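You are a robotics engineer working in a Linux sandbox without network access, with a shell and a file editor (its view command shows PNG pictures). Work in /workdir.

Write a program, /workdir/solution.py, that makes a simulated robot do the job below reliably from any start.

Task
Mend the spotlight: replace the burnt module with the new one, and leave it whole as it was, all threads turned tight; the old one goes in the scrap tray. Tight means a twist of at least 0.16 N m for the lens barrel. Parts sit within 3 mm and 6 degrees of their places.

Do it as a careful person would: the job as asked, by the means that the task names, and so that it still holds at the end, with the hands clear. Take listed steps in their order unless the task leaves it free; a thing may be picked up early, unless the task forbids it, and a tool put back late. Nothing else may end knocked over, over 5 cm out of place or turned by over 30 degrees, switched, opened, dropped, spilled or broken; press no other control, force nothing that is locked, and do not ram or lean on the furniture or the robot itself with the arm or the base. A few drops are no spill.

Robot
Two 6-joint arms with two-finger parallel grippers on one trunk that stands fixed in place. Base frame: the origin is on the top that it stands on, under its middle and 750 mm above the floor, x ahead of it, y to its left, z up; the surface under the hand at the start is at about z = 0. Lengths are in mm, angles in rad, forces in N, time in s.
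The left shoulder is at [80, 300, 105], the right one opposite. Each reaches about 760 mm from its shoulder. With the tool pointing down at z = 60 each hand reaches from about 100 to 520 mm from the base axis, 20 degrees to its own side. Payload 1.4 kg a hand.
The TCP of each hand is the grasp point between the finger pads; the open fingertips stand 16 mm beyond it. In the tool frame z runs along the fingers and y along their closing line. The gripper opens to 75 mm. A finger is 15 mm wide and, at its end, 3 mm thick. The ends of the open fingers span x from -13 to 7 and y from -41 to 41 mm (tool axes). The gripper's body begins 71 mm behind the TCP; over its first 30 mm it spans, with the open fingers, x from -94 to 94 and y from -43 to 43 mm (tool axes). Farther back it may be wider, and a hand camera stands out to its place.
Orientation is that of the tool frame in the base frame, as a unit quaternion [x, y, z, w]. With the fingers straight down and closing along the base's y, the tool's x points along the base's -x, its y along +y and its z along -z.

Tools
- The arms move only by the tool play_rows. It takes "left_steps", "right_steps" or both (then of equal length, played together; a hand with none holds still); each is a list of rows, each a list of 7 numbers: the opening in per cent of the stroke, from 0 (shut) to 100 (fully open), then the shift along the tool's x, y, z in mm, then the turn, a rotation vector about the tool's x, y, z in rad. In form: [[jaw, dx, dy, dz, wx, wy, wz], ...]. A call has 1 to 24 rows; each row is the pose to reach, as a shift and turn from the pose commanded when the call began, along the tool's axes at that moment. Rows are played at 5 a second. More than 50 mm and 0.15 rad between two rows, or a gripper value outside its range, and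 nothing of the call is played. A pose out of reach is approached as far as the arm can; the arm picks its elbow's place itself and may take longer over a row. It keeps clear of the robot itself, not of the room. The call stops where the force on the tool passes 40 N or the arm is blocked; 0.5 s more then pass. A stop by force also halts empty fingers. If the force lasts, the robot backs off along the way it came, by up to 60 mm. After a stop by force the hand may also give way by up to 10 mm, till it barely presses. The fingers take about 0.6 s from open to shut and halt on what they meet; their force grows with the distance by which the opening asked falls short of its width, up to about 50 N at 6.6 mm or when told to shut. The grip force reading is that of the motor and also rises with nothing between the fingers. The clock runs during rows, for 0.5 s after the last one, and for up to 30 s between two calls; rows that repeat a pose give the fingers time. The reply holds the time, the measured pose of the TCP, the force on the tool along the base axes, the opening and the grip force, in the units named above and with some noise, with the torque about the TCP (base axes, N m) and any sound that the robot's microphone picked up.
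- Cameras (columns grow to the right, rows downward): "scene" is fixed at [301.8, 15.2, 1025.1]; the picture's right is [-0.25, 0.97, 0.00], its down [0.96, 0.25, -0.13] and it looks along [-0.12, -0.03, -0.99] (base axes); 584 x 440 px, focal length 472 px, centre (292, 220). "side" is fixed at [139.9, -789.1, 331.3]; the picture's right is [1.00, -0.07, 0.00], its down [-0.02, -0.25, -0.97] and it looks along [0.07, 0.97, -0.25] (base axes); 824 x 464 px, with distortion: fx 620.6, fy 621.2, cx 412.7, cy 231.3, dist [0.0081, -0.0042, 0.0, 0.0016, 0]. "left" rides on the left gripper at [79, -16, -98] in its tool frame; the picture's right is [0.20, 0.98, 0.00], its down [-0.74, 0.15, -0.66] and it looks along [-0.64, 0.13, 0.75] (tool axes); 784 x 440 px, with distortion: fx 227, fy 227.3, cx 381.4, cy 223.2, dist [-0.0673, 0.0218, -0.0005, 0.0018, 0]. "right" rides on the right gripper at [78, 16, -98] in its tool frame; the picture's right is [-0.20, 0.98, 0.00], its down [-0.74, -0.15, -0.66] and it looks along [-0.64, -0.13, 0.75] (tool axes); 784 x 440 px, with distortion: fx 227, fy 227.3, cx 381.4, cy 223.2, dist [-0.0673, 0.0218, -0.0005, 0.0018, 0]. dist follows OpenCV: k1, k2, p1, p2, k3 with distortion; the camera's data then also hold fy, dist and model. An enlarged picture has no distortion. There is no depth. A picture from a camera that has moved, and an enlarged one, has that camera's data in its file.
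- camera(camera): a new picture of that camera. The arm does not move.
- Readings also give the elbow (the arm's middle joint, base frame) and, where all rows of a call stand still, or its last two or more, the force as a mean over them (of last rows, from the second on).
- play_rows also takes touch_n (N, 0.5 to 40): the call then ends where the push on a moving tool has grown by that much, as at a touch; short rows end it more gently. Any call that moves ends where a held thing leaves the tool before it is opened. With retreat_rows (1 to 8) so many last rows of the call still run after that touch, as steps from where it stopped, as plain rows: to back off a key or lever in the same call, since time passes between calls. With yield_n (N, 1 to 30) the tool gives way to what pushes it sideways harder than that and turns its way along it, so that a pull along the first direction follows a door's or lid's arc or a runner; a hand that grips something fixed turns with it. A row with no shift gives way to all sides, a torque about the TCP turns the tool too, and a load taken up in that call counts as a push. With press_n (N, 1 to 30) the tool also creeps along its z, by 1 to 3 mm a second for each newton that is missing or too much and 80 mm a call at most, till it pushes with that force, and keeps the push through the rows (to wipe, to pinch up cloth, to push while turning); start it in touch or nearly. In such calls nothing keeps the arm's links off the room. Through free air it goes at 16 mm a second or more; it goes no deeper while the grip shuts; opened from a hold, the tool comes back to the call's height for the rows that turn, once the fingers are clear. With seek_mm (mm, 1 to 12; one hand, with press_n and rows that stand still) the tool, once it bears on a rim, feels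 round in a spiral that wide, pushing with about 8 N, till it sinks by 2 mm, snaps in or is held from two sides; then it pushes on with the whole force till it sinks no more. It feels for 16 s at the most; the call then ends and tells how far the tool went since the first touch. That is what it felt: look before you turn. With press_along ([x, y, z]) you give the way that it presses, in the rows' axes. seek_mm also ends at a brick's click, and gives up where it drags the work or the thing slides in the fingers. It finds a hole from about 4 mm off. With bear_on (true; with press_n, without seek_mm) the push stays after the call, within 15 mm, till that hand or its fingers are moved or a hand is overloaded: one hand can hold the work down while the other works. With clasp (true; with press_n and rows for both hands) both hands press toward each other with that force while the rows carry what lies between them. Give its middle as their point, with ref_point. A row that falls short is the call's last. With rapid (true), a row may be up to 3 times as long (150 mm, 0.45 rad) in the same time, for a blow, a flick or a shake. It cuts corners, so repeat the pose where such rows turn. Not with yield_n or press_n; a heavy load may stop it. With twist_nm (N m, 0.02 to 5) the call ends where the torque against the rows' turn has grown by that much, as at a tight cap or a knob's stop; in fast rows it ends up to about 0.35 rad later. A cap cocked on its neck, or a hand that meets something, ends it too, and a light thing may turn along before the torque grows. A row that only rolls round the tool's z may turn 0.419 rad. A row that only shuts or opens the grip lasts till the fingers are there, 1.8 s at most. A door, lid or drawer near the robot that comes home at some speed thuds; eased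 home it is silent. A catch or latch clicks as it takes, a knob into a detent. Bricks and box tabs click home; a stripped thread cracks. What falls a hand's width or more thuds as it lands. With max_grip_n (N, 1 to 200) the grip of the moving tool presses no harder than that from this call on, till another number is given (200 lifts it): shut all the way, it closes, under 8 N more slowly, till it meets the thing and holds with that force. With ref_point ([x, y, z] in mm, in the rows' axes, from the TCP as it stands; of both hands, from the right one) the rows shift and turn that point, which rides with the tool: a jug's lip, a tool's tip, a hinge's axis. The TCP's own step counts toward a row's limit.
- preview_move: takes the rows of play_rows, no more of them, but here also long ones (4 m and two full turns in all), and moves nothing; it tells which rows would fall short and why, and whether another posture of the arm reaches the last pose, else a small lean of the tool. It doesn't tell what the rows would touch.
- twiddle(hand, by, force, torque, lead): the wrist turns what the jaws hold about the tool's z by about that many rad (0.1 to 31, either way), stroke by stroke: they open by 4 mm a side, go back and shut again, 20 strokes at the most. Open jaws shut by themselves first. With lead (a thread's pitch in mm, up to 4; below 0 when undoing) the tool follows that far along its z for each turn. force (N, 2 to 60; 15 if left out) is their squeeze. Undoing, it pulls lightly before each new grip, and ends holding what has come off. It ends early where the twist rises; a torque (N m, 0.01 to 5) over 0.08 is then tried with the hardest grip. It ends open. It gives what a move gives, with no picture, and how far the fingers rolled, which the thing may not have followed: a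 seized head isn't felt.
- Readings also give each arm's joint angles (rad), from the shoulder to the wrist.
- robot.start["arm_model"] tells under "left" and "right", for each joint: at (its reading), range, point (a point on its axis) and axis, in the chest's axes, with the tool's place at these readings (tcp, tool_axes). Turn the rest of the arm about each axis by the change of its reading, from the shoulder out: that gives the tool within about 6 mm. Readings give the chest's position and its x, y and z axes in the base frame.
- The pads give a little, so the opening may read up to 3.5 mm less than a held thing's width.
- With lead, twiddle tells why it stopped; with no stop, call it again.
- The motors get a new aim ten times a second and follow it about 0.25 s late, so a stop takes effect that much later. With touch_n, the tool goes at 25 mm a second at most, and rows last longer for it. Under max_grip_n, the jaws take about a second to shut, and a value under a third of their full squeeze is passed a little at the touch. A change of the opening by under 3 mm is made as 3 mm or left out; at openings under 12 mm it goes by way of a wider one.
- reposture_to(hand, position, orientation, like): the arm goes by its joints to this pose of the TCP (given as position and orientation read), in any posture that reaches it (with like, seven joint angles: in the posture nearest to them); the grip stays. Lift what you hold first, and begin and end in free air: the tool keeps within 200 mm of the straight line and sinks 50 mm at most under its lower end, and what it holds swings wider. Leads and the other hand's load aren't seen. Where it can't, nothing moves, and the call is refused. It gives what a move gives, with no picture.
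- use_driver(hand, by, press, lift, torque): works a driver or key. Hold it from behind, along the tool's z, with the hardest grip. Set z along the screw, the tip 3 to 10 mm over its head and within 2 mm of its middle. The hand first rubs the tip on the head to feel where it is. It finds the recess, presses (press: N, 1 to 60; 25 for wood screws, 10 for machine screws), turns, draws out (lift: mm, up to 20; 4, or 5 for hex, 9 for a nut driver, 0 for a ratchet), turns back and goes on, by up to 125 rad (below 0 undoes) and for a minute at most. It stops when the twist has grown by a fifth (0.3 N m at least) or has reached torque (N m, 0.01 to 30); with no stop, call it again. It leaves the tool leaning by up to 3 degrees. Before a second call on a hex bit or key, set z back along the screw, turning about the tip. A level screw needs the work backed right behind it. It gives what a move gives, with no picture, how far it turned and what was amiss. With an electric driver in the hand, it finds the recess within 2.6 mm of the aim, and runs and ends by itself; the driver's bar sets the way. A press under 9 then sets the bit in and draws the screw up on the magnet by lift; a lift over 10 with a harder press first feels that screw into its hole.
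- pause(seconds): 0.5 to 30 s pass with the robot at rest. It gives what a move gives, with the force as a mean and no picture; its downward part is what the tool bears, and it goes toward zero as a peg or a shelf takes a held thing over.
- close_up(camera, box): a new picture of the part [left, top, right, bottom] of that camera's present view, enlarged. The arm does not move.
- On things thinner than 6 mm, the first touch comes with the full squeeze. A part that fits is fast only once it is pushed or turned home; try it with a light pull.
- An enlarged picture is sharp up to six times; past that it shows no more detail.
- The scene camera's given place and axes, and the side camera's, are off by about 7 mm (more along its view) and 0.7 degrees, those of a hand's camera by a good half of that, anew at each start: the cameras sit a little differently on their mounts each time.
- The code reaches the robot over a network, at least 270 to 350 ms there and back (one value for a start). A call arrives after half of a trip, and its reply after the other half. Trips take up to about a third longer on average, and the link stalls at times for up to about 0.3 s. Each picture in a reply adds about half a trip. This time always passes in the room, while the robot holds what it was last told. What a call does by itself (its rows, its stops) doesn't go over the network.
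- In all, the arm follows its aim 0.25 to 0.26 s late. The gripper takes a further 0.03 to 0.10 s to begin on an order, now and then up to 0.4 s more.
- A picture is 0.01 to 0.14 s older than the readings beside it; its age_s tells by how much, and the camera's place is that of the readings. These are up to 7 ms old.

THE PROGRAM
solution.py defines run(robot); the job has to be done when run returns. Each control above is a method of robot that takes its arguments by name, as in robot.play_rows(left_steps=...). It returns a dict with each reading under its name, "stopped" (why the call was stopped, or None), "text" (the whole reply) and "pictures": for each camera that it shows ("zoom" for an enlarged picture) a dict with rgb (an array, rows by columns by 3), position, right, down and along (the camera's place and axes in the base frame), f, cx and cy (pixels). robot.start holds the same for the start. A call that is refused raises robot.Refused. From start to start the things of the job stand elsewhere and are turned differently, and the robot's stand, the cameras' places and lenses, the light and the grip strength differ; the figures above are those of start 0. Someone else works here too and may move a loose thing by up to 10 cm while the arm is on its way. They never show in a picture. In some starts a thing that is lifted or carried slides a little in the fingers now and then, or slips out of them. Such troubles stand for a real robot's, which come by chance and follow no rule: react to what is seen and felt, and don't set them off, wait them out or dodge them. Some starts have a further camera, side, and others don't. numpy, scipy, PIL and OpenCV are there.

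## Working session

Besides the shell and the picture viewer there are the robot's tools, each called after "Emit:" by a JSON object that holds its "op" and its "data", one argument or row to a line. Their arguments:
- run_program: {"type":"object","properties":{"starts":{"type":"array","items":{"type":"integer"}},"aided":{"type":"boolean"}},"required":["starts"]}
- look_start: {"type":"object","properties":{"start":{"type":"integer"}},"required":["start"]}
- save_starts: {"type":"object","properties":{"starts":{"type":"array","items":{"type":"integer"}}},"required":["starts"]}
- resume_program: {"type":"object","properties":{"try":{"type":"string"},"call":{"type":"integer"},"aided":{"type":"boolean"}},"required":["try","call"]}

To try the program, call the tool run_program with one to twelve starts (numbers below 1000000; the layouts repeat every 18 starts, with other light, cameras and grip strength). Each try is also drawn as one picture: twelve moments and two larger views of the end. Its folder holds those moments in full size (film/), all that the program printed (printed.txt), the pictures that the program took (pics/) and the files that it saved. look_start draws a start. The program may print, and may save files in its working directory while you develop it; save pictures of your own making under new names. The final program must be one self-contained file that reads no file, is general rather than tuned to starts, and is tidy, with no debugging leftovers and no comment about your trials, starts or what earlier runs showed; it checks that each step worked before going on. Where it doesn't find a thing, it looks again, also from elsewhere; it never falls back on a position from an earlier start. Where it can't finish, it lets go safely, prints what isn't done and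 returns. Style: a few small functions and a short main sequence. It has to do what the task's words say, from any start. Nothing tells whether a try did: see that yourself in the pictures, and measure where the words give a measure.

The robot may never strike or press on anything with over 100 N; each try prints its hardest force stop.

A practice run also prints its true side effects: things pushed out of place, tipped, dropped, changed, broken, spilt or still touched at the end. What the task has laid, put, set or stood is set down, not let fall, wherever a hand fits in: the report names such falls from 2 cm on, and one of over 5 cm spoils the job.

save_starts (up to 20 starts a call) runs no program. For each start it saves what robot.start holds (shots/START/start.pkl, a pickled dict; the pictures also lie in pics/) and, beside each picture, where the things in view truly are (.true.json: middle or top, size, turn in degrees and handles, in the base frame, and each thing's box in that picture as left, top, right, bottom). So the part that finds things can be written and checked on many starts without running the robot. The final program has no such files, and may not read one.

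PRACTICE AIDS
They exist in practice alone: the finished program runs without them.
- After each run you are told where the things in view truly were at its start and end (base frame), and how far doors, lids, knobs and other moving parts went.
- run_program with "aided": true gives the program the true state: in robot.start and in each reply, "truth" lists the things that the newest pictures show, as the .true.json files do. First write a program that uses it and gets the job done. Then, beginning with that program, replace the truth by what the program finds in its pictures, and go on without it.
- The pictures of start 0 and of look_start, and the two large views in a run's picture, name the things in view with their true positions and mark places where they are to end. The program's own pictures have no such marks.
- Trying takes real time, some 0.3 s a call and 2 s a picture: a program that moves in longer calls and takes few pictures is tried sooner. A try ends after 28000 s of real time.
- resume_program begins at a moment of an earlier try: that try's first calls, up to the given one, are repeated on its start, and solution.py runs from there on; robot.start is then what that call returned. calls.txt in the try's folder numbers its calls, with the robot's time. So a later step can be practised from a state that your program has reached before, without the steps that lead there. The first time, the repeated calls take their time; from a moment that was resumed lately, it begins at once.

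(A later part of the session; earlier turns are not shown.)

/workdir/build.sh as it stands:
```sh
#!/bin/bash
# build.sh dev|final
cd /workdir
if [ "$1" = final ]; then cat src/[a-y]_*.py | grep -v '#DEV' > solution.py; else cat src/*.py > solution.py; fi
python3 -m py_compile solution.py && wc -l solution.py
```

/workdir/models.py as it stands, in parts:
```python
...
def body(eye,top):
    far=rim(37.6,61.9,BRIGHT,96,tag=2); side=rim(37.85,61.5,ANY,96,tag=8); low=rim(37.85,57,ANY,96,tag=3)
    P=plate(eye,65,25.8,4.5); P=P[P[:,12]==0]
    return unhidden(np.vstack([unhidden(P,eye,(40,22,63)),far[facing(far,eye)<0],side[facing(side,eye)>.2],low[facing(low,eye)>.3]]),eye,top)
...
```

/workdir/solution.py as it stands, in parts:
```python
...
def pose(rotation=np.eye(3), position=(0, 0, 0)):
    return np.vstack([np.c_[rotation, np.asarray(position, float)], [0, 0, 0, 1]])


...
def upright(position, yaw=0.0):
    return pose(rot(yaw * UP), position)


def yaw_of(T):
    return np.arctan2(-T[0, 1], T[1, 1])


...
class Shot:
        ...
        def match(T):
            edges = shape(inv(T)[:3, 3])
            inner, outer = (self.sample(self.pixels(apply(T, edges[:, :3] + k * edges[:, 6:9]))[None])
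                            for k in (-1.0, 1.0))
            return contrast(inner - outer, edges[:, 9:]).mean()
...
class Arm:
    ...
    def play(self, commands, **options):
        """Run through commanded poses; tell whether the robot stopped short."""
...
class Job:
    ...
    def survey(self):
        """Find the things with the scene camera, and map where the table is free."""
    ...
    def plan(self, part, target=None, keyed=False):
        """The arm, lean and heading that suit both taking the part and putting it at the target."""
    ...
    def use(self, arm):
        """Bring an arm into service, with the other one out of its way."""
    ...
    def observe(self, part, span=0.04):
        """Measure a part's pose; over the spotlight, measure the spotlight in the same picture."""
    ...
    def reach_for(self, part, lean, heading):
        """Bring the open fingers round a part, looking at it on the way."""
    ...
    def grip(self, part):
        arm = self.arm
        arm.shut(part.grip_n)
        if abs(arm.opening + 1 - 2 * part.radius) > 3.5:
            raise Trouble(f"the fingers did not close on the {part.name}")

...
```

View /workdir/runs/013_start6/film.png

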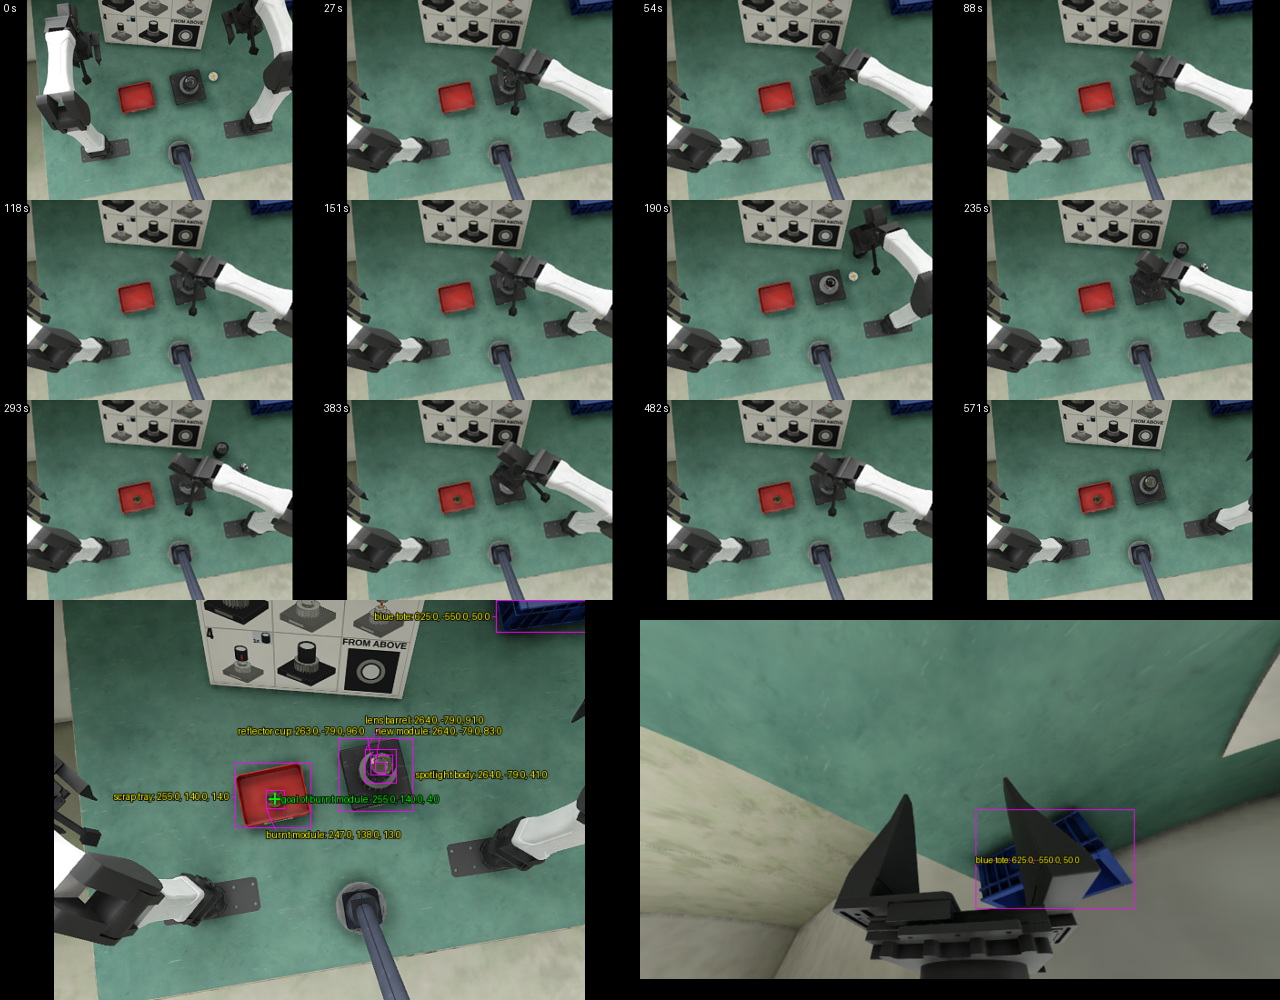

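```bash
cd /workdir; cat > x1.py <<'E'

def _run(robot):
    job=Job(robot); job.survey(); barrel=job.barrel
    arm, lean, h = job.plan(barrel); job.use(arm); job.reach_for(barrel, lean, h); job.grip(barrel)
    global dev_play
    dev_play=lambda *a:None
    axis=job.body.pose[:3,3]*[1,1,0]; y0=yaw_of(arm.reading); c=[0]
    def turn(a,n=3):
        c[0]+=a
        G=upright(axis,a)@upright(-axis)@arm.command; arm.play([G]*n); r=arm.reply
        extra=[l for l in r['text'].split('\n') if l and not re.match(r'(left|right)_(pos|ori|for|mom|open|fin|joi|elb|mean f)|(left|right) joints allow|chest|clock', l)]
        print('cmd %.1f read %.1f Mz %.2f'%(np.degrees(c[0]),np.degrees(yaw_of(arm.reading)-y0),arm.twist),*extra); return arm.twist
    def look(): job.observe(barrel)
    look()
    for k in range(14): turn(.008)
    for k in range(4): turn(.05)
    look()
    for k in range(3): turn(-.05)
    for k in range(60):
        if turn(-.01)>.32: break
    look()
    for k in range(22): turn(.01)
    look()
    for k in range(70):
        if turn(-.015)>1.3: break
    look()
E
./build.sh dev; cat x1.py >> solution.py
```

```text
1015 solution.py
```

Emit:
{"op": "run_program", "data": {
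  "starts": [6],
  "aided": true
}}

```text
start 6: the program ran to its end; ended at 226 s after 154 calls; force stops 0; side effects: ps barrel is still touched; picture: runs/014_start6/film.png
truly, at the start (base frame, mm): spotlight body middle [264.0, -79.0, 41.0], turned -87.0 degrees; new module middle [294.0, -197.0, 9.0], turned -170.0 degrees; reflector cup middle [264.0, -79.0, 96.0], turned -87.0 degrees; lens barrel middle [264.0, -79.0, 91.0], turned -87.0 degrees; burnt module middle [264.0, -79.0, 83.0], turned -87.0 degrees; scrap top [255.0, 140.0, 4.0], turned -87.0 degrees; scrap tray middle [255.0, 140.0, 14.0], turned -87.0 degrees; leaflet middle [565.0, 14.0, 133.0], turned -104.0 degrees; blue tote middle [625.0, -550.0, 50.0], turned -91.0 degrees
truly, at the end (base frame, mm): spotlight body middle [264.0, -79.0, 41.0], turned -87.0 degrees; new module middle [294.0, -197.0, 9.0], turned -170.0 degrees; reflector cup middle [264.0, -79.0, 96.0], turned -87.0 degrees; lens barrel middle [264.0, -79.0, 91.0], turned -87.0 degrees; scrap top [255.0, 140.0, 4.0], turned -87.0 degrees; scrap tray middle [255.0, 140.0, 14.0], turned -87.0 degrees; leaflet middle [565.0, 14.0, 133.0], turned -104.0 degrees

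cmd 7.6 read 4.8 Mz -0.24
cmd 8.1 read 5.8 Mz -0.26
cmd 8.7 read 6.3 Mz -0.28
cmd 9.3 read 7.1 Mz -0.27
cmd 9.9 read 7.4 Mz -0.25
[9 26s] fix 0.96 [-1.   1.2 -0. ] [ 0.1 -0.2  0.1]
[9 26s] see lens barrel 0.88 [-0. -0. -0.] [-0.   0.1 -0. ] at [ 0.1  0.1 62.2] [-0. -0.  0.] TRUE [264.0, -79.0] yaw -79.0 tilt 0 z 62.0
cmd 9.0 read 7.4 Mz -0.19
cmd 8.1 read 7.4 Mz -0.10
cmd 7.3 read 7.3 Mz 0.04
cmd 6.4 read 7.3 Mz 0.10
cmd 5.6 read 7.3 Mz 0.25
cmd 4.7 read 6.9 Mz 0.25
cmd 3.8 read 6.3 Mz 0.26
cmd 3.0 read 5.2 Mz 0.26
cmd 2.1 read 4.5 Mz 0.28
cmd 1.3 read 3.3 Mz 0.27
cmd 0.4 read 2.7 Mz 0.27
cmd -0.5 read 1.6 Mz 0.28
cmd -1.3 read 0.7 Mz 0.25
cmd -2.2 read -0.0 Mz 0.27
cmd -3.0 read -0.3 Mz 0.41
cmd -3.9 read -0.9 Mz 0.46
cmd -4.8 read -1.4 Mz 0.49
cmd -5.6 read -2.9 Mz 0.38
cmd -6.5 read -4.5 Mz 0.31
cmd -7.3 read -5.3 Mz 0.28
cmd -8.2 read -6.2 Mz 0.24
cmd -9.1 read -8.1 Mz 0.13
cmd -9.9 read -9.1 Mz 0.10
cmd -10.8 read -9.9 Mz 0.13
cmd -11.6 read -10.6 Mz 0.11
cmd -12.5 read -10.8 Mz 0.26
cmd -13.3 read -11.5 Mz 0.30
cmd -14.2 read -11.8 Mz 0.36
cmd -15.1 read -12.2 Mz 0.43
cmd -15.9 read -12.7 Mz 0.49
cmd -16.8 read -13.3 Mz 0.60
cmd -17.6 read -14.1 Mz 0.56
cmd -18.5 read -14.6 Mz 0.55
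cmd -19.4 read -15.9 Mz 0.55
cmd -20.2 read -16.9 Mz 0.54
cmd -21.1 read -17.6 Mz 0.50
cmd -21.9 read -18.5 Mz 0.63
cmd -22.8 read -18.9 Mz 0.54
cmd -23.7 read -20.8 Mz 0.50
cmd -24.5 read -21.1 Mz 0.57
cmd -25.4 read -21.8 Mz 0.56
cmd -26.2 read -22.6 Mz 0.56
cmd -27.1 read -24.0 Mz 0.52
cmd -28.0 read -25.0 Mz 0.50
cmd -28.8 read -25.7 Mz 0.45
cmd -29.7 read -27.1 Mz 0.46
cmd -30.5 read -27.9 Mz 0.37
cmd -31.4 read -29.1 Mz 0.36
cmd -32.3 read -31.2 Mz 0.22
cmd -33.1 read -31.9 Mz 0.21
cmd -34.0 read -33.2 Mz 0.18
cmd -34.8 read -33.8 Mz 0.26
cmd -35.7 read -34.0 Mz 0.34
cmd -36.6 read -34.5 Mz 0.39
cmd -37.4 read -35.0 Mz 0.47
cmd -38.3 read -35.7 Mz 0.56
cmd -39.1 read -36.5 Mz 0.53
cmd -40.0 read -36.7 Mz 0.53
cmd -40.9 read -37.9 Mz 0.53
cmd -41.7 read -38.9 Mz 0.50
cmd -42.6 read -39.7 Mz 0.45
cmd -43.4 read -40.2 Mz 0.54
cmd -44.3 read -41.7 Mz 0.45
cmd -45.1 read -42.2 Mz 0.49
cmd -46.0 read -43.6 Mz 0.40
cmd -46.9 read -44.8 Mz 0.40
cmd -47.7 read -44.9 Mz 0.41
cmd -48.6 read -46.5 Mz 0.44
cmd -49.4 read -46.9 Mz 0.46
cmd -50.3 read -47.3 Mz 0.48
[10 26s] fix 0.94 [-0.5 -3.1 -0.4] [-0.6  1.2  0.1]
[10 26s] see lens barrel 0.97 [ 0.1 -0.   0.1] [ 0.1 -0.1 -0. ] at [ 0.2  0.1 62.2] [ 0.1 -0.1  0. ] TRUE [264.0, -79.0] yaw -87.0 tilt 0 z 62.0
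real 472.883367061615
```

```bash
cd /workdir; sed -n '/max_grip/,$p' runs/014_start6/printed.txt | grep -v ' fix ' | cut -c1-170 | sed 's/^cmd//; s/read//; s/Mz//' | paste - - - | cut -c1-330
```

```text
[5 26s]    play r 2 {'max_grip_n': 25} p [271.7 -77.5 109.7] lag [-0.2 -0.3 -1.2] [ 0.3  0.1 -0.2] F [-0.4, -0.3, 1.1]  0.0 open 53.9	[6 26s] see lens barrel 0.90 [ 0. -0.  0.] [-0.  -0.1 -0. ] at [ 0.1  0.  62.2] [-0. -0.  0.] TRUE [264.0, -79.0] yaw -87.0 tilt 0 z 62.0	 0.5  0.0  -0.02
 0.9  0.0  -0.07	 1.4  0.1  -0.09	 1.8  0.1  -0.24
 2.3  0.3  -0.23	 2.8  0.5  -0.20	 3.2  0.9  -0.24
 3.7  1.3  -0.24	 4.1  1.5  -0.29	 4.6  1.9  -0.37
 5.0  2.4  -0.27	 5.5  2.9  -0.34	 6.0  3.2  -0.24
 6.4  4.2  -0.30	 9.3  7.0  -0.27	 12.1  9.9  -0.23
 15.0  13.2  -0.21	 17.9  16.6  -0.14	[7 26s] see lens barrel 0.88 [ 0.  0. -0.] [-0.   0.1  0. ] at [ 0.1  0.1 62.1] [-0.1  0.   0. ] TRUE [264.0, -79.0] yaw -70.0 tilt 0 z 62.0
 15.0  16.3  0.14	 12.1  14.1  0.18	 9.3  11.3  0.24
 8.7  10.8  0.24	 8.1  10.0  0.23	 7.6  9.6  0.23
 7.0  8.8  0.24	 6.4  8.6  0.24	 5.8  7.8  0.24
 5.3  7.4  0.24	 4.7  6.6  0.22	 4.1  6.0  0.30
 3.6  5.5  0.26	 3.0  5.1  0.28	 2.4  4.3  0.25
 1.8  4.1  0.27	 1.3  3.2  0.26	 0.7  2.6  0.24
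 0.1  1.7  0.27	 -0.5  1.5  0.28	 -1.0  0.7  0.25
 -1.6  0.5  0.25	 -2.2  -0.2  0.32	 -2.8  -0.2  0.34
[8 26s] see lens barrel 0.90 [0.  0.1 0. ] [ 0.1 -0.1  0. ] at [ 0.2  0.1 62.2] [ 0.  -0.1  0. ] TRUE [264.0, -79.0] yaw -87.0 tilt 0 z 62.0	 -2.2  -0.3  0.34	 -1.6  -0.3  0.24
 -1.0  -0.3  0.09	 -0.5  -0.2  0.07	 0.1  -0.3  0.07
 0.7  -0.1  -0.03	 1.3  0.0  -0.13	 1.8  -0.1  -0.16
 2.4  0.0  -0.25	 3.0  0.4  -0.24	 3.6  0.7  -0.22
 4.1  1.4  -0.24	 4.7  2.3  -0.27	 5.3  2.8  -0.28
 5.8  3.3  -0.27	 6.4  3.8  -0.25	 7.0  4.6  -0.26
 7.6  4.8  -0.24	 8.1  5.8  -0.26	 8.7  6.3  -0.28
 9.3  7.1  -0.27	 9.9  7.4  -0.25	[9 26s] see lens barrel 0.88 [-0. -0. -0.] [-0.   0.1 -0. ] at [ 0.1  0.1 62.2] [-0. -0.  0.] TRUE [264.0, -79.0] yaw -79.0 tilt 0 z 62.0
 9.0  7.4  -0.19	 8.1  7.4  -0.10	 7.3  7.3  0.04
 6.4  7.3  0.10	 5.6  7.3  0.25	 4.7  6.9  0.25
 3.8  6.3  0.26	 3.0  5.2  0.26	 2.1  4.5  0.28
 1.3  3.3  0.27	 0.4  2.7  0.27	 -0.5  1.6  0.28
 -1.3  0.7  0.25	 -2.2  -0.0  0.27	 -3.0  -0.3  0.41
 -3.9  -0.9  0.46	 -4.8  -1.4  0.49	 -5.6  -2.9  0.38
 -6.5  -4.5  0.31	 -7.3  -5.3  0.28	 -8.2  -6.2  0.24
 -9.1  -8.1  0.13	 -9.9  -9.1  0.10	 -10.8  -9.9  0.13
 -11.6  -10.6  0.11	 -12.5  -10.8  0.26	 -13.3  -11.5  0.30
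 -14.2  -11.8  0.36	 -15.1  -12.2  0.43	 -15.9  -12.7  0.49
 -16.8  -13.3  0.60	 -17.6  -14.1  0.56	 -18.5  -14.6  0.55
 -19.4  -15.9  0.55	 -20.2  -16.9  0.54	 -21.1  -17.6  0.50
 -21.9  -18.5  0.63	 -22.8  -18.9  0.54	 -23.7  -20.8  0.50
 -24.5  -21.1  0.57	 -25.4  -21.8  0.56	 -26.2  -22.6  0.56
 -27.1  -24.0  0.52	 -28.0  -25.0  0.50	 -28.8  -25.7  0.45
 -29.7  -27.1  0.46	 -30.5  -27.9  0.37	 -31.4  -29.1  0.36
 -32.3  -31.2  0.22	 -33.1  -31.9  0.21	 -34.0  -33.2  0.18
 -34.8  -33.8  0.26	 -35.7  -34.0  0.34	 -36.6  -34.5  0.39
 -37.4  -35.0  0.47	 -38.3  -35.7  0.56	 -39.1  -36.5  0.53
 -40.0  -36.7  0.53	 -40.9  -37.9  0.53	 -41.7  -38.9  0.50
 -42.6  -39.7  0.45	 -43.4  -40.2  0.54	 -44.3  -41.7  0.45
 -45.1  -42.2  0.49	 -46.0  -43.6  0.40	 -46.9  -44.8  0.40
 -47.7  -44.9  0.41	 -48.6  -46.5  0.44	 -49.4  -46.9  0.46
 -50.3  -47.3  0.48	[10 26s] see lens barrel 0.97 [ 0.1 -0.   0.1] [ 0.1 -0.1 -0. ] at [ 0.2  0.1 62.2] [ 0.1 -0.1  0. ] TRUE [264.0, -79.0] yaw -87.0 tilt 0 z 62.0	real 472.883367061615
```

```bash
cd /workdir && cat build.sh && wc -l src/* && cat src/a_geom.py src/b_edges.py
```

```text
#!/bin/bash
# build.sh dev|final
cd /workdir
if [ "$1" = final ]; then cat src/[a-y]_*.py | grep -v '#DEV' > solution.py; else cat src/*.py > solution.py; fi
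python3 -m py_compile solution.py && wc -l solution.py
   68 src/a_geom.py
  231 src/b_edges.py
  183 src/c_arm.py
   83 src/d_bench.py
  412 src/e_job.py
   38 src/z_dev.py
 1015 total
"""Mend the spotlight: swap its burnt module for the new one and close it tight again.

The scene camera gives rough places. Exact places come from the hand cameras, by fitting each
thing's edges to an enlarged picture; the same fits correct the arms' own pose readings.
Lengths are in mm, angles in rad, forces in N. A pose is a 4 x 4 matrix.
"""
import cv2
import numpy as np
from numpy.linalg import inv, norm
from scipy.spatial.transform import Rotation

UP = np.array([0.0, 0.0, 1.0])
FLIP = np.diag([-1.0, 1.0, -1.0])    # the tool's axes with the fingers straight down
NECK_TOP, PIN_TOP = 74.0, 81.0       # heights on the spotlight's body
PIN_OFFSET = 14.5                    # the pins and the modules' holes, from the axis
PITCH = 2.0                          # of the barrel's thread
FINGER_REACH = 17.5                  # how far a leaning fingertip hangs below the TCP


class Trouble(Exception):
    """A step did not work."""


# ---------------------------------------------------------------- poses

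def pose(rotation=np.eye(3), position=(0, 0, 0)):
    return np.vstack([np.c_[rotation, np.asarray(position, float)], [0, 0, 0, 1]])


def rot(vector):
    return Rotation.from_rotvec(vector).as_matrix()


def upright(position, yaw=0.0):
    return pose(rot(yaw * UP), position)


def yaw_of(T):
    return np.arctan2(-T[0, 1], T[1, 1])


def at_height(T, z):
    return pose(T[:3, :3], [T[0, 3], T[1, 3], z])


def apply(T, points):
    return np.asarray(points, float) @ T[:3, :3].T + T[:3, 3]


def gap(A, B):
    """The shift and the turn, along the base axes, that take pose B to pose A."""
    return np.r_[A[:3, 3] - B[:3, 3], Rotation.from_matrix(A[:3, :3] @ B[:3, :3].T).as_rotvec()]


def nudge(T, change):
    return pose(rot(change[3:]) @ T[:3, :3], T[:3, 3] + change[:3])


def wrap(angle, period=2 * np.pi):
    return (angle + period / 2) % period - period / 2


def hand_pose(point, heading, lean):
    """The tool with a point between its fingertips; they lean toward the heading."""
    facing = rot(heading * UP)
    return pose(facing @ rot([0, -lean, 0]) @ FLIP, point - 2.5 * facing[:, 0])


# ---------------------------------------------------------------- what the things look like
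# A shape lists the edges seen from an eye, in the thing's own frame. Each row holds a point, the
# tangent, the outward direction and the colour step from outside to inside (zeros: any step).

BRIGHT = np.full(3, 1 / 3)
DARK, ANY = -BRIGHT, np.zeros(3)
NOT_GREEN, YELLOW = np.array([1.0, -1, 0]), np.array([0.4, 0.1, -0.5])


def edge(points, *directions):
    return np.hstack([points] + [np.broadcast_to(d, points.shape) for d in directions])


def rim(radius, z, step=ANY, n=60, x=0.0):
    angle = np.linspace(0, 2 * np.pi, n, endpoint=False)
    out = np.c_[np.cos(angle), np.sin(angle), 0 * angle]
    return edge(out * radius + [x, 0, z], np.cross(UP, out), out, step)


def near(edges, eye, least=0.1):
    """Those edges that face the eye."""
    sight = eye - edges[:, :3]
    return edges[(sight * edges[:, 6:9]).sum(1) > least * norm(sight[:, :2], axis=1)]


def far(edges, eye):
    return edges[((eye - edges[:, :3]) * edges[:, 6:9]).sum(1) < 0]


def flanks(eye, radius, low, high, step=ANY, n=8, x=0.0):
    """The two outlines of an upright cylinder."""
    middle = np.arctan2(eye[1], eye[0] - x)
    half = np.arccos(min(1, radius / np.hypot(eye[0] - x, eye[1])))
    outs = [rot((middle + side * half) * UP)[:, 0] for side in (-1, 1)]
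    line = np.linspace([x, 0, low], [x, 0, high], n)
    return np.vstack([edge(line + radius * out, UP, out, step) for out in outs])


def hidden(points, eye, radius, low, high):
    """Which points an upright cylinder at the origin hides from the eye."""
    sight = eye - points
    ends = (np.array([[low], [high]]) - points[:, 2]) / (sight[:, 2] + 1e-9)
    first, last = np.maximum(ends.min(0), 0), np.minimum(ends.max(0), 1)
    nearest = -(points[:, :2] * sight[:, :2]).sum(1) / ((sight[:, :2] ** 2).sum(1) + 1e-9)
    passing = points[:, :2] + np.clip(nearest, first, last)[:, None] * sight[:, :2]
    return (first < last) & (norm(passing, axis=1) < radius)


def past(edges, eye, *cylinder):
    return edges[~hidden(edges[:, :3], eye, *cylinder)]


def plate_shape(eye):
    """The far sides of the foot plate, whose upper edges are rounded."""
    edges = []
    for quarter in range(4):
        out, along = rot(quarter * np.pi / 2 * UP)[:, :2].T
        centre = 60.5 * out + 21.3 * UP
        normal = np.cross(eye - centre, along)
        normal *= np.sign(normal @ out) / norm(normal)
        if eye @ out < 65:
            line = np.linspace(-56 * along, 56 * along, 25)
            edges.append(edge(centre + 4.5 * normal + line, along, normal, NOT_GREEN))
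    return past(np.vstack(edges), eye, 40, 22, 63)


def body_shape(eye):
    flange = [far(rim(37.6, 61.9, BRIGHT, 96), eye), near(rim(37.85, 61.5, ANY, 96), eye, 0.2),
              near(rim(37.85, 57, ANY, 96), eye, 0.3)]
    neck = [near(rim(21, NECK_TOP), eye, 0), near(rim(21.95, NECK_TOP - 1), eye, 0)]
    return np.vstack([past(np.vstack([plate_shape(eye)] + flange), eye, 23, 63, 75)] + neck)


def pins_shape(eye):
    return np.vstack([flanks(eye, 1.6, NECK_TOP + 1, PIN_TOP - 2, YELLOW, 8, x)
                      for x in (-PIN_OFFSET, PIN_OFFSET)])


def holes_shape(eye):
    holes = [rim(2.1, 11, DARK, 16, x) for x in (-PIN_OFFSET, PIN_OFFSET)]
    return past(np.vstack(holes), eye, 10.6, 11.2, 17.5)


def module_shape(eye, side, top, diode):
    return np.vstack([near(rim(19, 0, side), eye), flanks(eye, 19, 2, 9, side, 6),
                      past(rim(19, 11, top), eye, 10.6, 11.2, 17.5), holes_shape(eye),
                      near(rim(10, 16, ANY, 40), eye, 0), rim(7.45, 17, diode, 40)])


def new_shape(eye):
    return module_shape(eye, ANY, BRIGHT, YELLOW)


def burnt_shape(eye):
    return module_shape(eye, ANY, ANY, -YELLOW)


def cup_shape(eye):
    return np.vstack([near(rim(20, 0), eye), flanks(eye, 20, 2, 20), rim(20, 22.2, BRIGHT)])


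def barrel_shape(eye):
    wall = [near(rim(27, 0, DARK), eye), flanks(eye, 27, 4, 23, DARK), flanks(eye, 27.5, 33, 50, DARK)]
    lip = [near(rim(26.55, 58.1, BRIGHT), eye), far(rim(26.55, 58.1), eye),
           near(rim(22.6, 58.1, BRIGHT), eye, 0.4), far(rim(22.6, 58.1, DARK), eye)]
    return np.vstack(wall + lip + [near(rim(21.7, 55.2, BRIGHT), -eye, 0.5)])


def fingers_shape(opening):
    lines = [([7, 0, 16], [-3.55, 0, 16], [0, -1, 0]), ([-3.55, 0, 16], [-17.2, 0, 0], [0, -1, 0]),
             ([7, 0, 16], [7.8, 3, 16], UP), ([8.1, 2.5, 15], [10.2, 4.6, -5], [0, 1, 0])]
    one = np.vstack([edge(np.linspace(a, b, 14)[2:-2] + [0, opening / 2, 0],
                          np.subtract(b, a) / norm(np.subtract(b, a)), out, DARK)
                     for a, b, out in lines])
    return np.vstack([one, one * np.r_[np.tile([1, -1, 1], 3), 1, 1, 1]])


# ---------------------------------------------------------------- fitting a shape to a picture

class Shot:
    """A picture without distortion. Poses that are fitted to it are in its camera's frame."""

    def __init__(self, picture):
        self.image = cv2.GaussianBlur(picture["rgb"].astype(np.float32), (0, 0), 0.8)
        self.size = np.array(self.image.shape[1::-1])
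        self.f, self.centre = picture["f"], np.array([picture["cx"], picture["cy"]]) - 0.5
        axes = np.array([picture["right"], picture["down"], picture["along"]]).T
        self.pose = pose(Rotation.from_matrix(axes).as_matrix(), picture["position"])
        self.rgb = picture["rgb"]  #DEV

    def pixels(self, points):
        return points[..., :2] / points[..., 2:] * self.f + self.centre

    def sample(self, pixels, blur=0):
        image = cv2.GaussianBlur(self.image, (0, 0), blur) if blur else self.image
        return cv2.remap(image, pixels.astype(np.float32), None, cv2.INTER_LINEAR,
                         borderMode=cv2.BORDER_REPLICATE)

    def outline(self, T, shape, screens):
        """The shape's edges that show past the screens, with their pixels and normals."""
        edges = shape(inv(T)[:3, 3])
        points = apply(T, edges[:, :3])
        pixels = self.pixels(points)
        shown = (points[:, 2] > 20) & ((pixels > 3) & (pixels < self.size - 4)).all(1)
        for place, *cylinder in screens:
            shown &= ~hidden(apply(inv(place), points), inv(place)[:3, 3], *cylinder)
        edges, pixels = edges[shown], pixels[shown]
        along, out = (self.pixels(apply(T, edges[:, :3] + 0.1 * edges[:, k:k + 3])) - pixels
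                      for k in (3, 6))
        normals = along[:, ::-1] * [1, -1] / (norm(along, axis=1)[:, None] + 1e-9)
        return edges, pixels, normals * np.sign((out * normals).sum(1))[:, None]

    def steps(self, edges, pixels, normals, width):
        """How far along each normal the likeliest colour step lies, and how clear it is."""
        offsets = np.arange(-width - 1.5, width + 1.6, 0.5)
        line = pixels[:, None] + offsets[:, None] * normals[:, None]
        profile = sum(self.sample(line + k * normals[:, None, ::-1] * [1, -1])
                      for k in (-1.5, 0, 1.5)) / 3
        step = contrast(profile[:, :-4] - profile[:, 4:], edges[:, None, 9:])
        before, here, after, offsets = step[:, :-2], step[:, 1:-1], step[:, 2:], offsets[3:-3]
        peak = (here >= before) & (here > after) & (here > 3)
        score = peak * np.sqrt(np.clip(here, 0, 40)) * np.exp(-0.7 * (offsets / width) ** 2)
        best = np.arange(len(edges)), score.argmax(1)
        fraction = 0.25 * (before - after) / np.minimum(before - 2 * here + after, -1e-6)
        return (offsets + fraction * peak)[best], (peak * np.minimum(here / 12, 1))[best]

    def guesses(self, T, shape, span, screens=()):
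        """T swung about the camera, by up to span rad, to the places where its edges match best."""
        edges, pixels, normals = self.outline(T, shape, screens)
        if len(edges) < 10:
            return
        stride = max(2.0, span * self.f / 20)
        shifts = stride * np.mgrid[-20:21, -20:21].reshape(2, -1).T
        inner, outer, left, right = (
            self.sample(pixels + shifts[:, None] + stride * way, 0.6 * stride)
            for way in (-normals, normals, normals[:, ::-1] * [1, -1], normals[:, ::-1] * [-1, 1]))
        score = contrast(inner - outer, edges[:, 9:]) - contrast(left - right, ANY)
        score = np.clip(score, 0, 15).mean(1)
        for _ in range(3):
            shift = shifts[score.argmax()]
            score[norm(shifts - shift, axis=1) < 3.5 * stride] = 0
            old, new = (np.r_[(pixels.mean(0) + s - self.centre) / self.f, 1] for s in (0, shift))
            yield pose(rot(np.cross(old / norm(old), new / norm(new)))) @ T

    def find(self, T, shape, span, screens=(), sway=0.1):
        """The best fit within span rad of T and about a tenth nearer or farther."""
        best = self.fit(T, shape, screens, sway)
        for scale in (1, 0.9, 1.1):
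            for guess in self.guesses(pose(T[:3, :3], scale * T[:3, 3]), shape, span, screens):
                if best[1] > 0.8:
                    return best
                best = max(best, self.fit(guess, shape, screens, sway), key=lambda fit: fit[1])
        return best

    def spin(self, T, shape, angles):
        """Turn T about its axis by that angle at which small marks stand out most."""
        def match(T):
            edges = shape(inv(T)[:3, 3])
            inner, outer = (self.sample(self.pixels(apply(T, edges[:, :3] + k * edges[:, 6:9]))[None])
                            for k in (-1.0, 1.0))
            return contrast(inner - outer, edges[:, 9:]).mean()
        return max((T @ upright(0 * UP, angle) for angle in angles), key=match)

    def fit(self, T, shape, screens=(), sway=0.1, widths=(16, 10, 6, 4, 3, 2, 2)):
        """Draw T onto the picture's edges; also give the share of its edges that were met."""
        first, stiffness = T, 1 / np.repeat([15.0, sway], 3) ** 2
        for width in widths:
            edges, pixels, normals = self.outline(T, shape, screens)
            if len(edges) < 10:
                return first, 0.0
            offsets, clear = self.steps(edges, pixels, normals, width)
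            found, scale = pixels + offsets[:, None] * normals, max(0.6, width / 4)
            for _ in range(4):
                points = apply(T, edges[:, :3])
                miss = ((found - self.pixels(points)) * normals).sum(1)
                slope = np.c_[normals, -(normals * points[:, :2]).sum(1) / points[:, 2]]
                slope = slope * self.f / points[:, 2:] @ T[:3, :3]
                J = np.c_[slope, np.cross(edges[:, :3], slope)]
                weight = clear / (2 * scale * (1 + (miss / scale) ** 2)) ** 2
                change = np.linalg.solve(
                    J.T @ (J * weight[:, None]) + np.diag(stiffness),
                    J.T @ (weight * miss) + stiffness * gap(inv(T) @ first, pose()))
                T = T @ nudge(pose(), change)
        dev_fit(self, T, found - normals * miss[:, None], (clear > 0.3) & (abs(miss) < 1.2))  #DEV
        return T, np.sum((clear > 0.3) & (abs(miss) < 1.2)) / max(len(edges), 60)


def contrast(difference, step):
    return np.where(step.any(-1), (difference * step).sum(-1), norm(difference, axis=-1) / 1.7)
```

```bash
cd /workdir && cat src/c_arm.py src/d_bench.py
```

```text
# ---------------------------------------------------------------- the arms

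class Arm:
    """One arm with its hand camera. Its soft joints make the pose reading inexact, so a Kalman
    filter keeps six joint offsets and a local pose offset, taught by what the camera sees."""

    JOINTS = [0, 1, 3, 4, 5, 6]

    def __init__(self, robot, side):
        self.robot, self.side = robot, side
        model, chest = robot.start["arm_model"][side], robot.start["chest position"]
        self.zero, self.limits, self.axes, points = (
            np.array(model[key])[self.JOINTS] for key in ("at", "range", "axis", "point"))
        self.points = points + chest
        self.tool = pose(Rotation.from_matrix(np.array(model["tool_axes"]).T).as_matrix(),
                         np.add(model["tcp"], chest))
        self.note(robot.start)
        self.command, self.jaw = self.reading, 100.0
        self.lens = robot.start["pictures"][side]
        self.given_mount = self.mount = inv(self.reading) @ Shot(self.lens).pose
        self.offsets, self.taught_at = np.zeros(12), self.angles
        self.doubt = np.diag(np.r_[np.full(6, 0.02), 15, 15, 3, 0.01, 0.01, 0.03] ** 2)
        self.calibrated = False

    def note(self, reply):
        get = lambda name: reply[f"{self.side}_{name}"]
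        self.reading = pose(Rotation.from_quat(get("orientation")).as_matrix(), get("position"))
        self.angles = np.array(get("joint angles"))[self.JOINTS]
        self.opening, self.force, self.twist = get("opening"), get("force"), get("moment")[2]
        self.reply = reply  #DEV

    def forward(self, angles):
        """The tool's pose and its Jacobian."""
        T, points, axes = pose(), [], []
        for axis, point, angle in zip(self.axes, self.points, angles - self.zero):
            points.append(apply(T, point))
            axes.append(T[:3, :3] @ axis)
            R = rot(axis * angle)
            T = T @ pose(R, point - R @ point)
        T = T @ self.tool
        return T, np.c_[np.cross(axes, T[:3, 3] - points), axes].T

    def solve(self, goal):
        """Joint angles that reach the goal, or None."""
        angles, scale = self.zero.copy(), np.repeat([1 / 300, 1], 3)
        angles[0] = self.bearing(goal)
        for _ in range(16):
            T, J = self.forward(angles)
            miss, J = gap(goal, T) * scale, J * scale[:, None]
            if abs(miss).max() < 1e-3:
                return angles
            change = np.linalg.solve(J.T @ J + 1e-4 * np.eye(6), J.T @ miss)
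            angles += change * min(1, 0.5 / abs(change).max())
        return None

    def margin(self, goal):
        """How far the joints stay from their limits at the goal."""
        angles = self.solve(goal)
        if angles is None:
            return -1.0
        return min((angles - self.limits[:, 0]).min(), (self.limits[:, 1] - angles).min())

    def bearing(self, T):
        return np.arctan2(T[1, 3] - self.points[0, 1], T[0, 3] - self.points[0, 0])

    def polar(self, T):
        """Bearing, radius and height from the arm's foot; heading from the bearing, lean, roll."""
        bearing = self.bearing(T)
        angles = Rotation.from_matrix(rot(-bearing * UP) @ T[:3, :3] @ FLIP).as_euler("ZYX")
        return np.r_[bearing, norm(T[:2, 3] - self.points[0, :2]), T[2, 3], angles]

    def from_polar(self, values):
        bearing, radius, z, *angles = values
        return (upright(self.points[0] * [1, 1, 0], bearing)
                @ pose(Rotation.from_euler("ZYX", angles).as_matrix() @ FLIP, [radius, 0, z]))

    def effect(self, angles):
        return np.c_[self.forward(angles)[1], np.eye(6)]

    def where(self):
        return nudge(self.reading, self.effect(self.angles) @ self.offsets)

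    def aim(self, goal):
        """The reading at which the tool is truly at the goal."""
        angles = self.solve(goal)
        return nudge(goal, -self.effect(self.angles if angles is None else angles) @ self.offsets)

    def learn(self, true_pose, axes=slice(6)):
        moved = min(1, 2 * norm(self.angles - self.taught_at)) + 0.05
        self.doubt[6:, 6:] += np.diag(np.repeat([2, 0.006], 3) ** 2) * moved
        H, noise = self.effect(self.angles)[axes], np.diag(np.repeat([0.1, 0.003], 3)[axes] ** 2)
        gain = self.doubt @ H.T @ inv(H @ self.doubt @ H.T + noise)
        self.offsets = self.offsets + gain @ gap(true_pose, self.where())[axes]
        self.doubt, self.taught_at = self.doubt - gain @ H @ self.doubt, self.angles

    def play(self, commands, **options):
        """Run through commanded poses; tell whether the robot stopped short."""
        for k in range(0, len(commands), 24):
            batch = commands[k:k + 24]
            rows = [[self.jaw, *gap(inv(self.command) @ T, pose()).tolist()] for T in batch]
            reply = self.robot.play_rows(**{f"{self.side}_steps": rows}, **options)
            self.note(reply)
            dev_play(self, batch, options)  #DEV
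            stopped = reply["stopped"] or norm(gap(batch[-1], self.reading)[:3]) > 25
            self.command = self.reading if stopped else batch[-1]
            if stopped:
                return True
        return False

    def line(self, start, end, step=35, turn=0.12):
        a, b = self.polar(start), self.polar(end)
        way, spin = norm((b - a)[:3] * [max(a[1], b[1]), 1, 1]), abs(b - a)[[0, 3, 4, 5]].sum()
        count = int(max(way / step, spin / turn)) + 1
        return [self.from_polar(values) for values in np.linspace(a, b, count + 1)[1:]]

    def go(self, goal, step=35, turn=0.12, **options):
        end = self.aim(goal)
        return self.play(self.line(self.command, end, step, turn) + [end], **options)

    def shift(self, change, step=35, **options):
        """Move the command by a change, so that the joints keep the lag that they have."""
        end = nudge(self.command, change)
        return self.play(self.line(self.command, end, step) + [end], **options)

    def travel(self, goal, height):
        """Rise, swing round at the nearer radius, clear of what stands farther out, and sink."""
        a, b = self.polar(self.where()), self.polar(goal)
        stops = np.array([a, a, b, b])
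        stops[:, 2] = np.maximum(height, stops[:, 2] * [1, 0, 0, 1])
        stops[1:3, 1] = np.clip(stops[1:3, 1], 230, max(230, min(a[1], b[1])))
        if norm(goal[:2, 3] - self.where()[:2, 3]) < 60:
            stops = stops[[0, 3]]
        commands = [self.command]
        for stop in [self.aim(self.from_polar(values)) for values in stops]:
            while self.margin(stop) < 0.03 and stop[2, 3] > height - 50:
                stop[2, 3] -= 5
            commands += self.line(commands[-1], stop)
        commands += self.line(commands[-1], self.aim(goal))
        if self.play(commands[1:] + commands[-1:]):
            raise Trouble(f"the {self.side} arm was stopped on its way")

    def open(self, width=75):
        self.jaw = min(100.0, width / 0.75)
        self.play([self.command] * 2)

    def shut(self, force):
        self.jaw = 0.0
        self.play([self.command] * 2, max_grip_n=force)

    def picture(self, points, border=10):
        """An enlarged picture of the given points."""
        seen = apply(inv(self.where() @ self.mount), points)
        pixels = seen[:, :2] / np.maximum(seen[:, 2:], 20) * self.lens["f"]
        pixels += [self.lens["cx"], self.lens["cy"]]
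        size = np.array(self.lens["rgb"].shape[1::-1])
        low = np.clip(pixels.min(0) - border, 0, size - 40)
        box = np.r_[low, np.clip(pixels.max(0) + border, low + 40, size)].astype(int).tolist()
        reply = self.robot.close_up(camera=self.side, box=box)
        shot = Shot(reply["pictures"]["zoom"])
        dev_shot(self, shot, reply)  #DEV
        return shot

    def finger_screens(self):
        """Cylinders round the fingers, in the camera's frame."""
        return [(inv(self.mount) @ upright([x, side * (self.opening / 2 + y), 0]), radius, -70, top)
                for side in (-1, 1) for x, y, radius, top in ((2, 3, 7, 17), (-4, 10, 15, 0))]

    def calibrate(self):
        """Find where the camera really sits, from the open fingers in its picture."""
        edges = fingers_shape(self.opening)
        shot, fits = self.picture(apply(self.where(), edges[:, :3]), 22), []
        for depth in (-12, -6, 0, 6, 12):
            T = upright(depth * UP) @ inv(self.given_mount)
            T = pose(T[:3, :3], next(shot.guesses(T, lambda eye: edges, 0.1), T)[:3, 3])
            fits.append(shot.fit(T, lambda eye: edges, sway=0.002))
        T, share = max(fits, key=lambda fit: fit[1])
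        dev_draw(T)  #DEV
        dev('mount', self.side, inv(T)[:3, 3], [round(f[1], 2) for f in fits])  #DEV
        self.calibrated = share > 0.65
        if self.calibrated:
            self.mount = inv(T)


# ---------------------------------------------------------------- the things on the bench

class Thing:
    """Its pose is that of the middle of its foot; the hull outlines it from above."""

    def __init__(self, name, shape, radius, height, seat=0.0, grip_z=0.0, grip_n=0, colour=None):
        self.name, self.shape, self.radius, self.height = name, shape, radius, height
        self.seat, self.grip_z, self.grip_n, self.colour = seat, grip_z, grip_n, colour
        self.hull = np.vstack([rim(radius, z, n=16)[:, :3] for z in (0, height)])
        self.pose = None


CELL = 2.0
GRID = np.mgrid[0:640:CELL, -480:480:CELL, 0:1].reshape(3, 320, 480).transpose(1, 2, 0)
TABLE = np.array([78.0, 113.0, 98.0])
HAND_BALLS = np.array([[0, -38, 6, 10], [0, 38, 6, 10], [0, -45, -40, 15], [0, 45, -40, 15],
                       [0, -40, -90, 30], [0, 40, -90, 30], [45, 0, -95, 25], [80, 0, -95, 28]])


def top_view(shot, z):
    """The picture laid onto a level grid, with its colours matched to the table's."""
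    points = apply(inv(shot.pose), GRID + z * UP)
    pixels = shot.pixels(points)
    view = shot.sample(pixels) + 1
    view[(points[..., 2] < 20) | ((pixels < 0) | (pixels > shot.size)).any(-1)] = 1
    green = (view[..., 1] > 1.15 * view[..., 0]) & (view[..., 1] > view[..., 2])
    return view * TABLE / np.median(view[green], axis=0) if green.any() else view


def is_table(view):
    return (view[..., 1] > 1.22 * view[..., 0]) & (view[..., 1] > view[..., 2])


def is_tray(view):
    return view[..., 0] > 2.2 * view[..., 1]


def best_place(score):
    return GRID[np.unravel_index(score.argmax(), score.shape)]


def room_in(mask):
    return CELL * cv2.distanceTransform(np.pad(mask, 1).astype(np.uint8), cv2.DIST_L2, 5)[1:-1, 1:-1]


def mean_over(image, mask):
    return cv2.filter2D(image.astype(np.float32), -1, (mask / mask.sum()).astype(np.float32))


def square_reach(points, T):
    """How far points lie from the middle of a square at pose T, measured along its sides."""
    return abs(apply(inv(T), points)[..., :2]).max(-1)


def find_body(view):
    """The spotlight's foot: a dark square with bare table all round."""
    patch = GRID[:111, :111] - GRID[55, 55]
    dark, bare = ~is_table(view) & ~is_tray(view) & (view.max(-1) < 110), is_table(view)
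    found = []
    for yaw in np.radians(np.arange(0, 90, 3)):
        reach = square_reach(patch, upright(0 * UP, yaw))
        score = mean_over(dark, (reach > 48) & (reach < 66)) * mean_over(bare, (reach > 66) & (reach < 78))
        found.append((score.max(), upright(best_place(score), yaw)))
    score, T = max(found, key=lambda item: item[0])
    return T if score > 0.5 else None


def find_tray(view):
    """The middle of the red tray, whatever lies in it."""
    red = cv2.morphologyEx(is_tray(view).astype(np.uint8), cv2.MORPH_CLOSE, np.ones((25, 25)))
    room = room_in(red)
    return upright(GRID[room > room.max() - 5].mean(0) + 4 * UP) if room.max() > 40 else None


def find_part(view, loose, part):
    """A free-standing round patch of the part's size and colour."""
    reach = norm(GRID[:61, :61] - GRID[30, 30], axis=-1) - part.radius
    score = mean_over(loose, reach < 0) - mean_over(loose, (reach > 10) & (reach < 22))
    score -= norm(np.log((mean_over(view, reach < -3) + 10) / np.add(part.colour, 10)), axis=-1) / 2
    dev('find', part.name, score.max(), best_place(score), mean_over(view, reach < -3)[np.unravel_index(score.argmax(), score.shape)])  #DEV
    return upright(best_place(score)) if score.max() > 0.3 else None
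```

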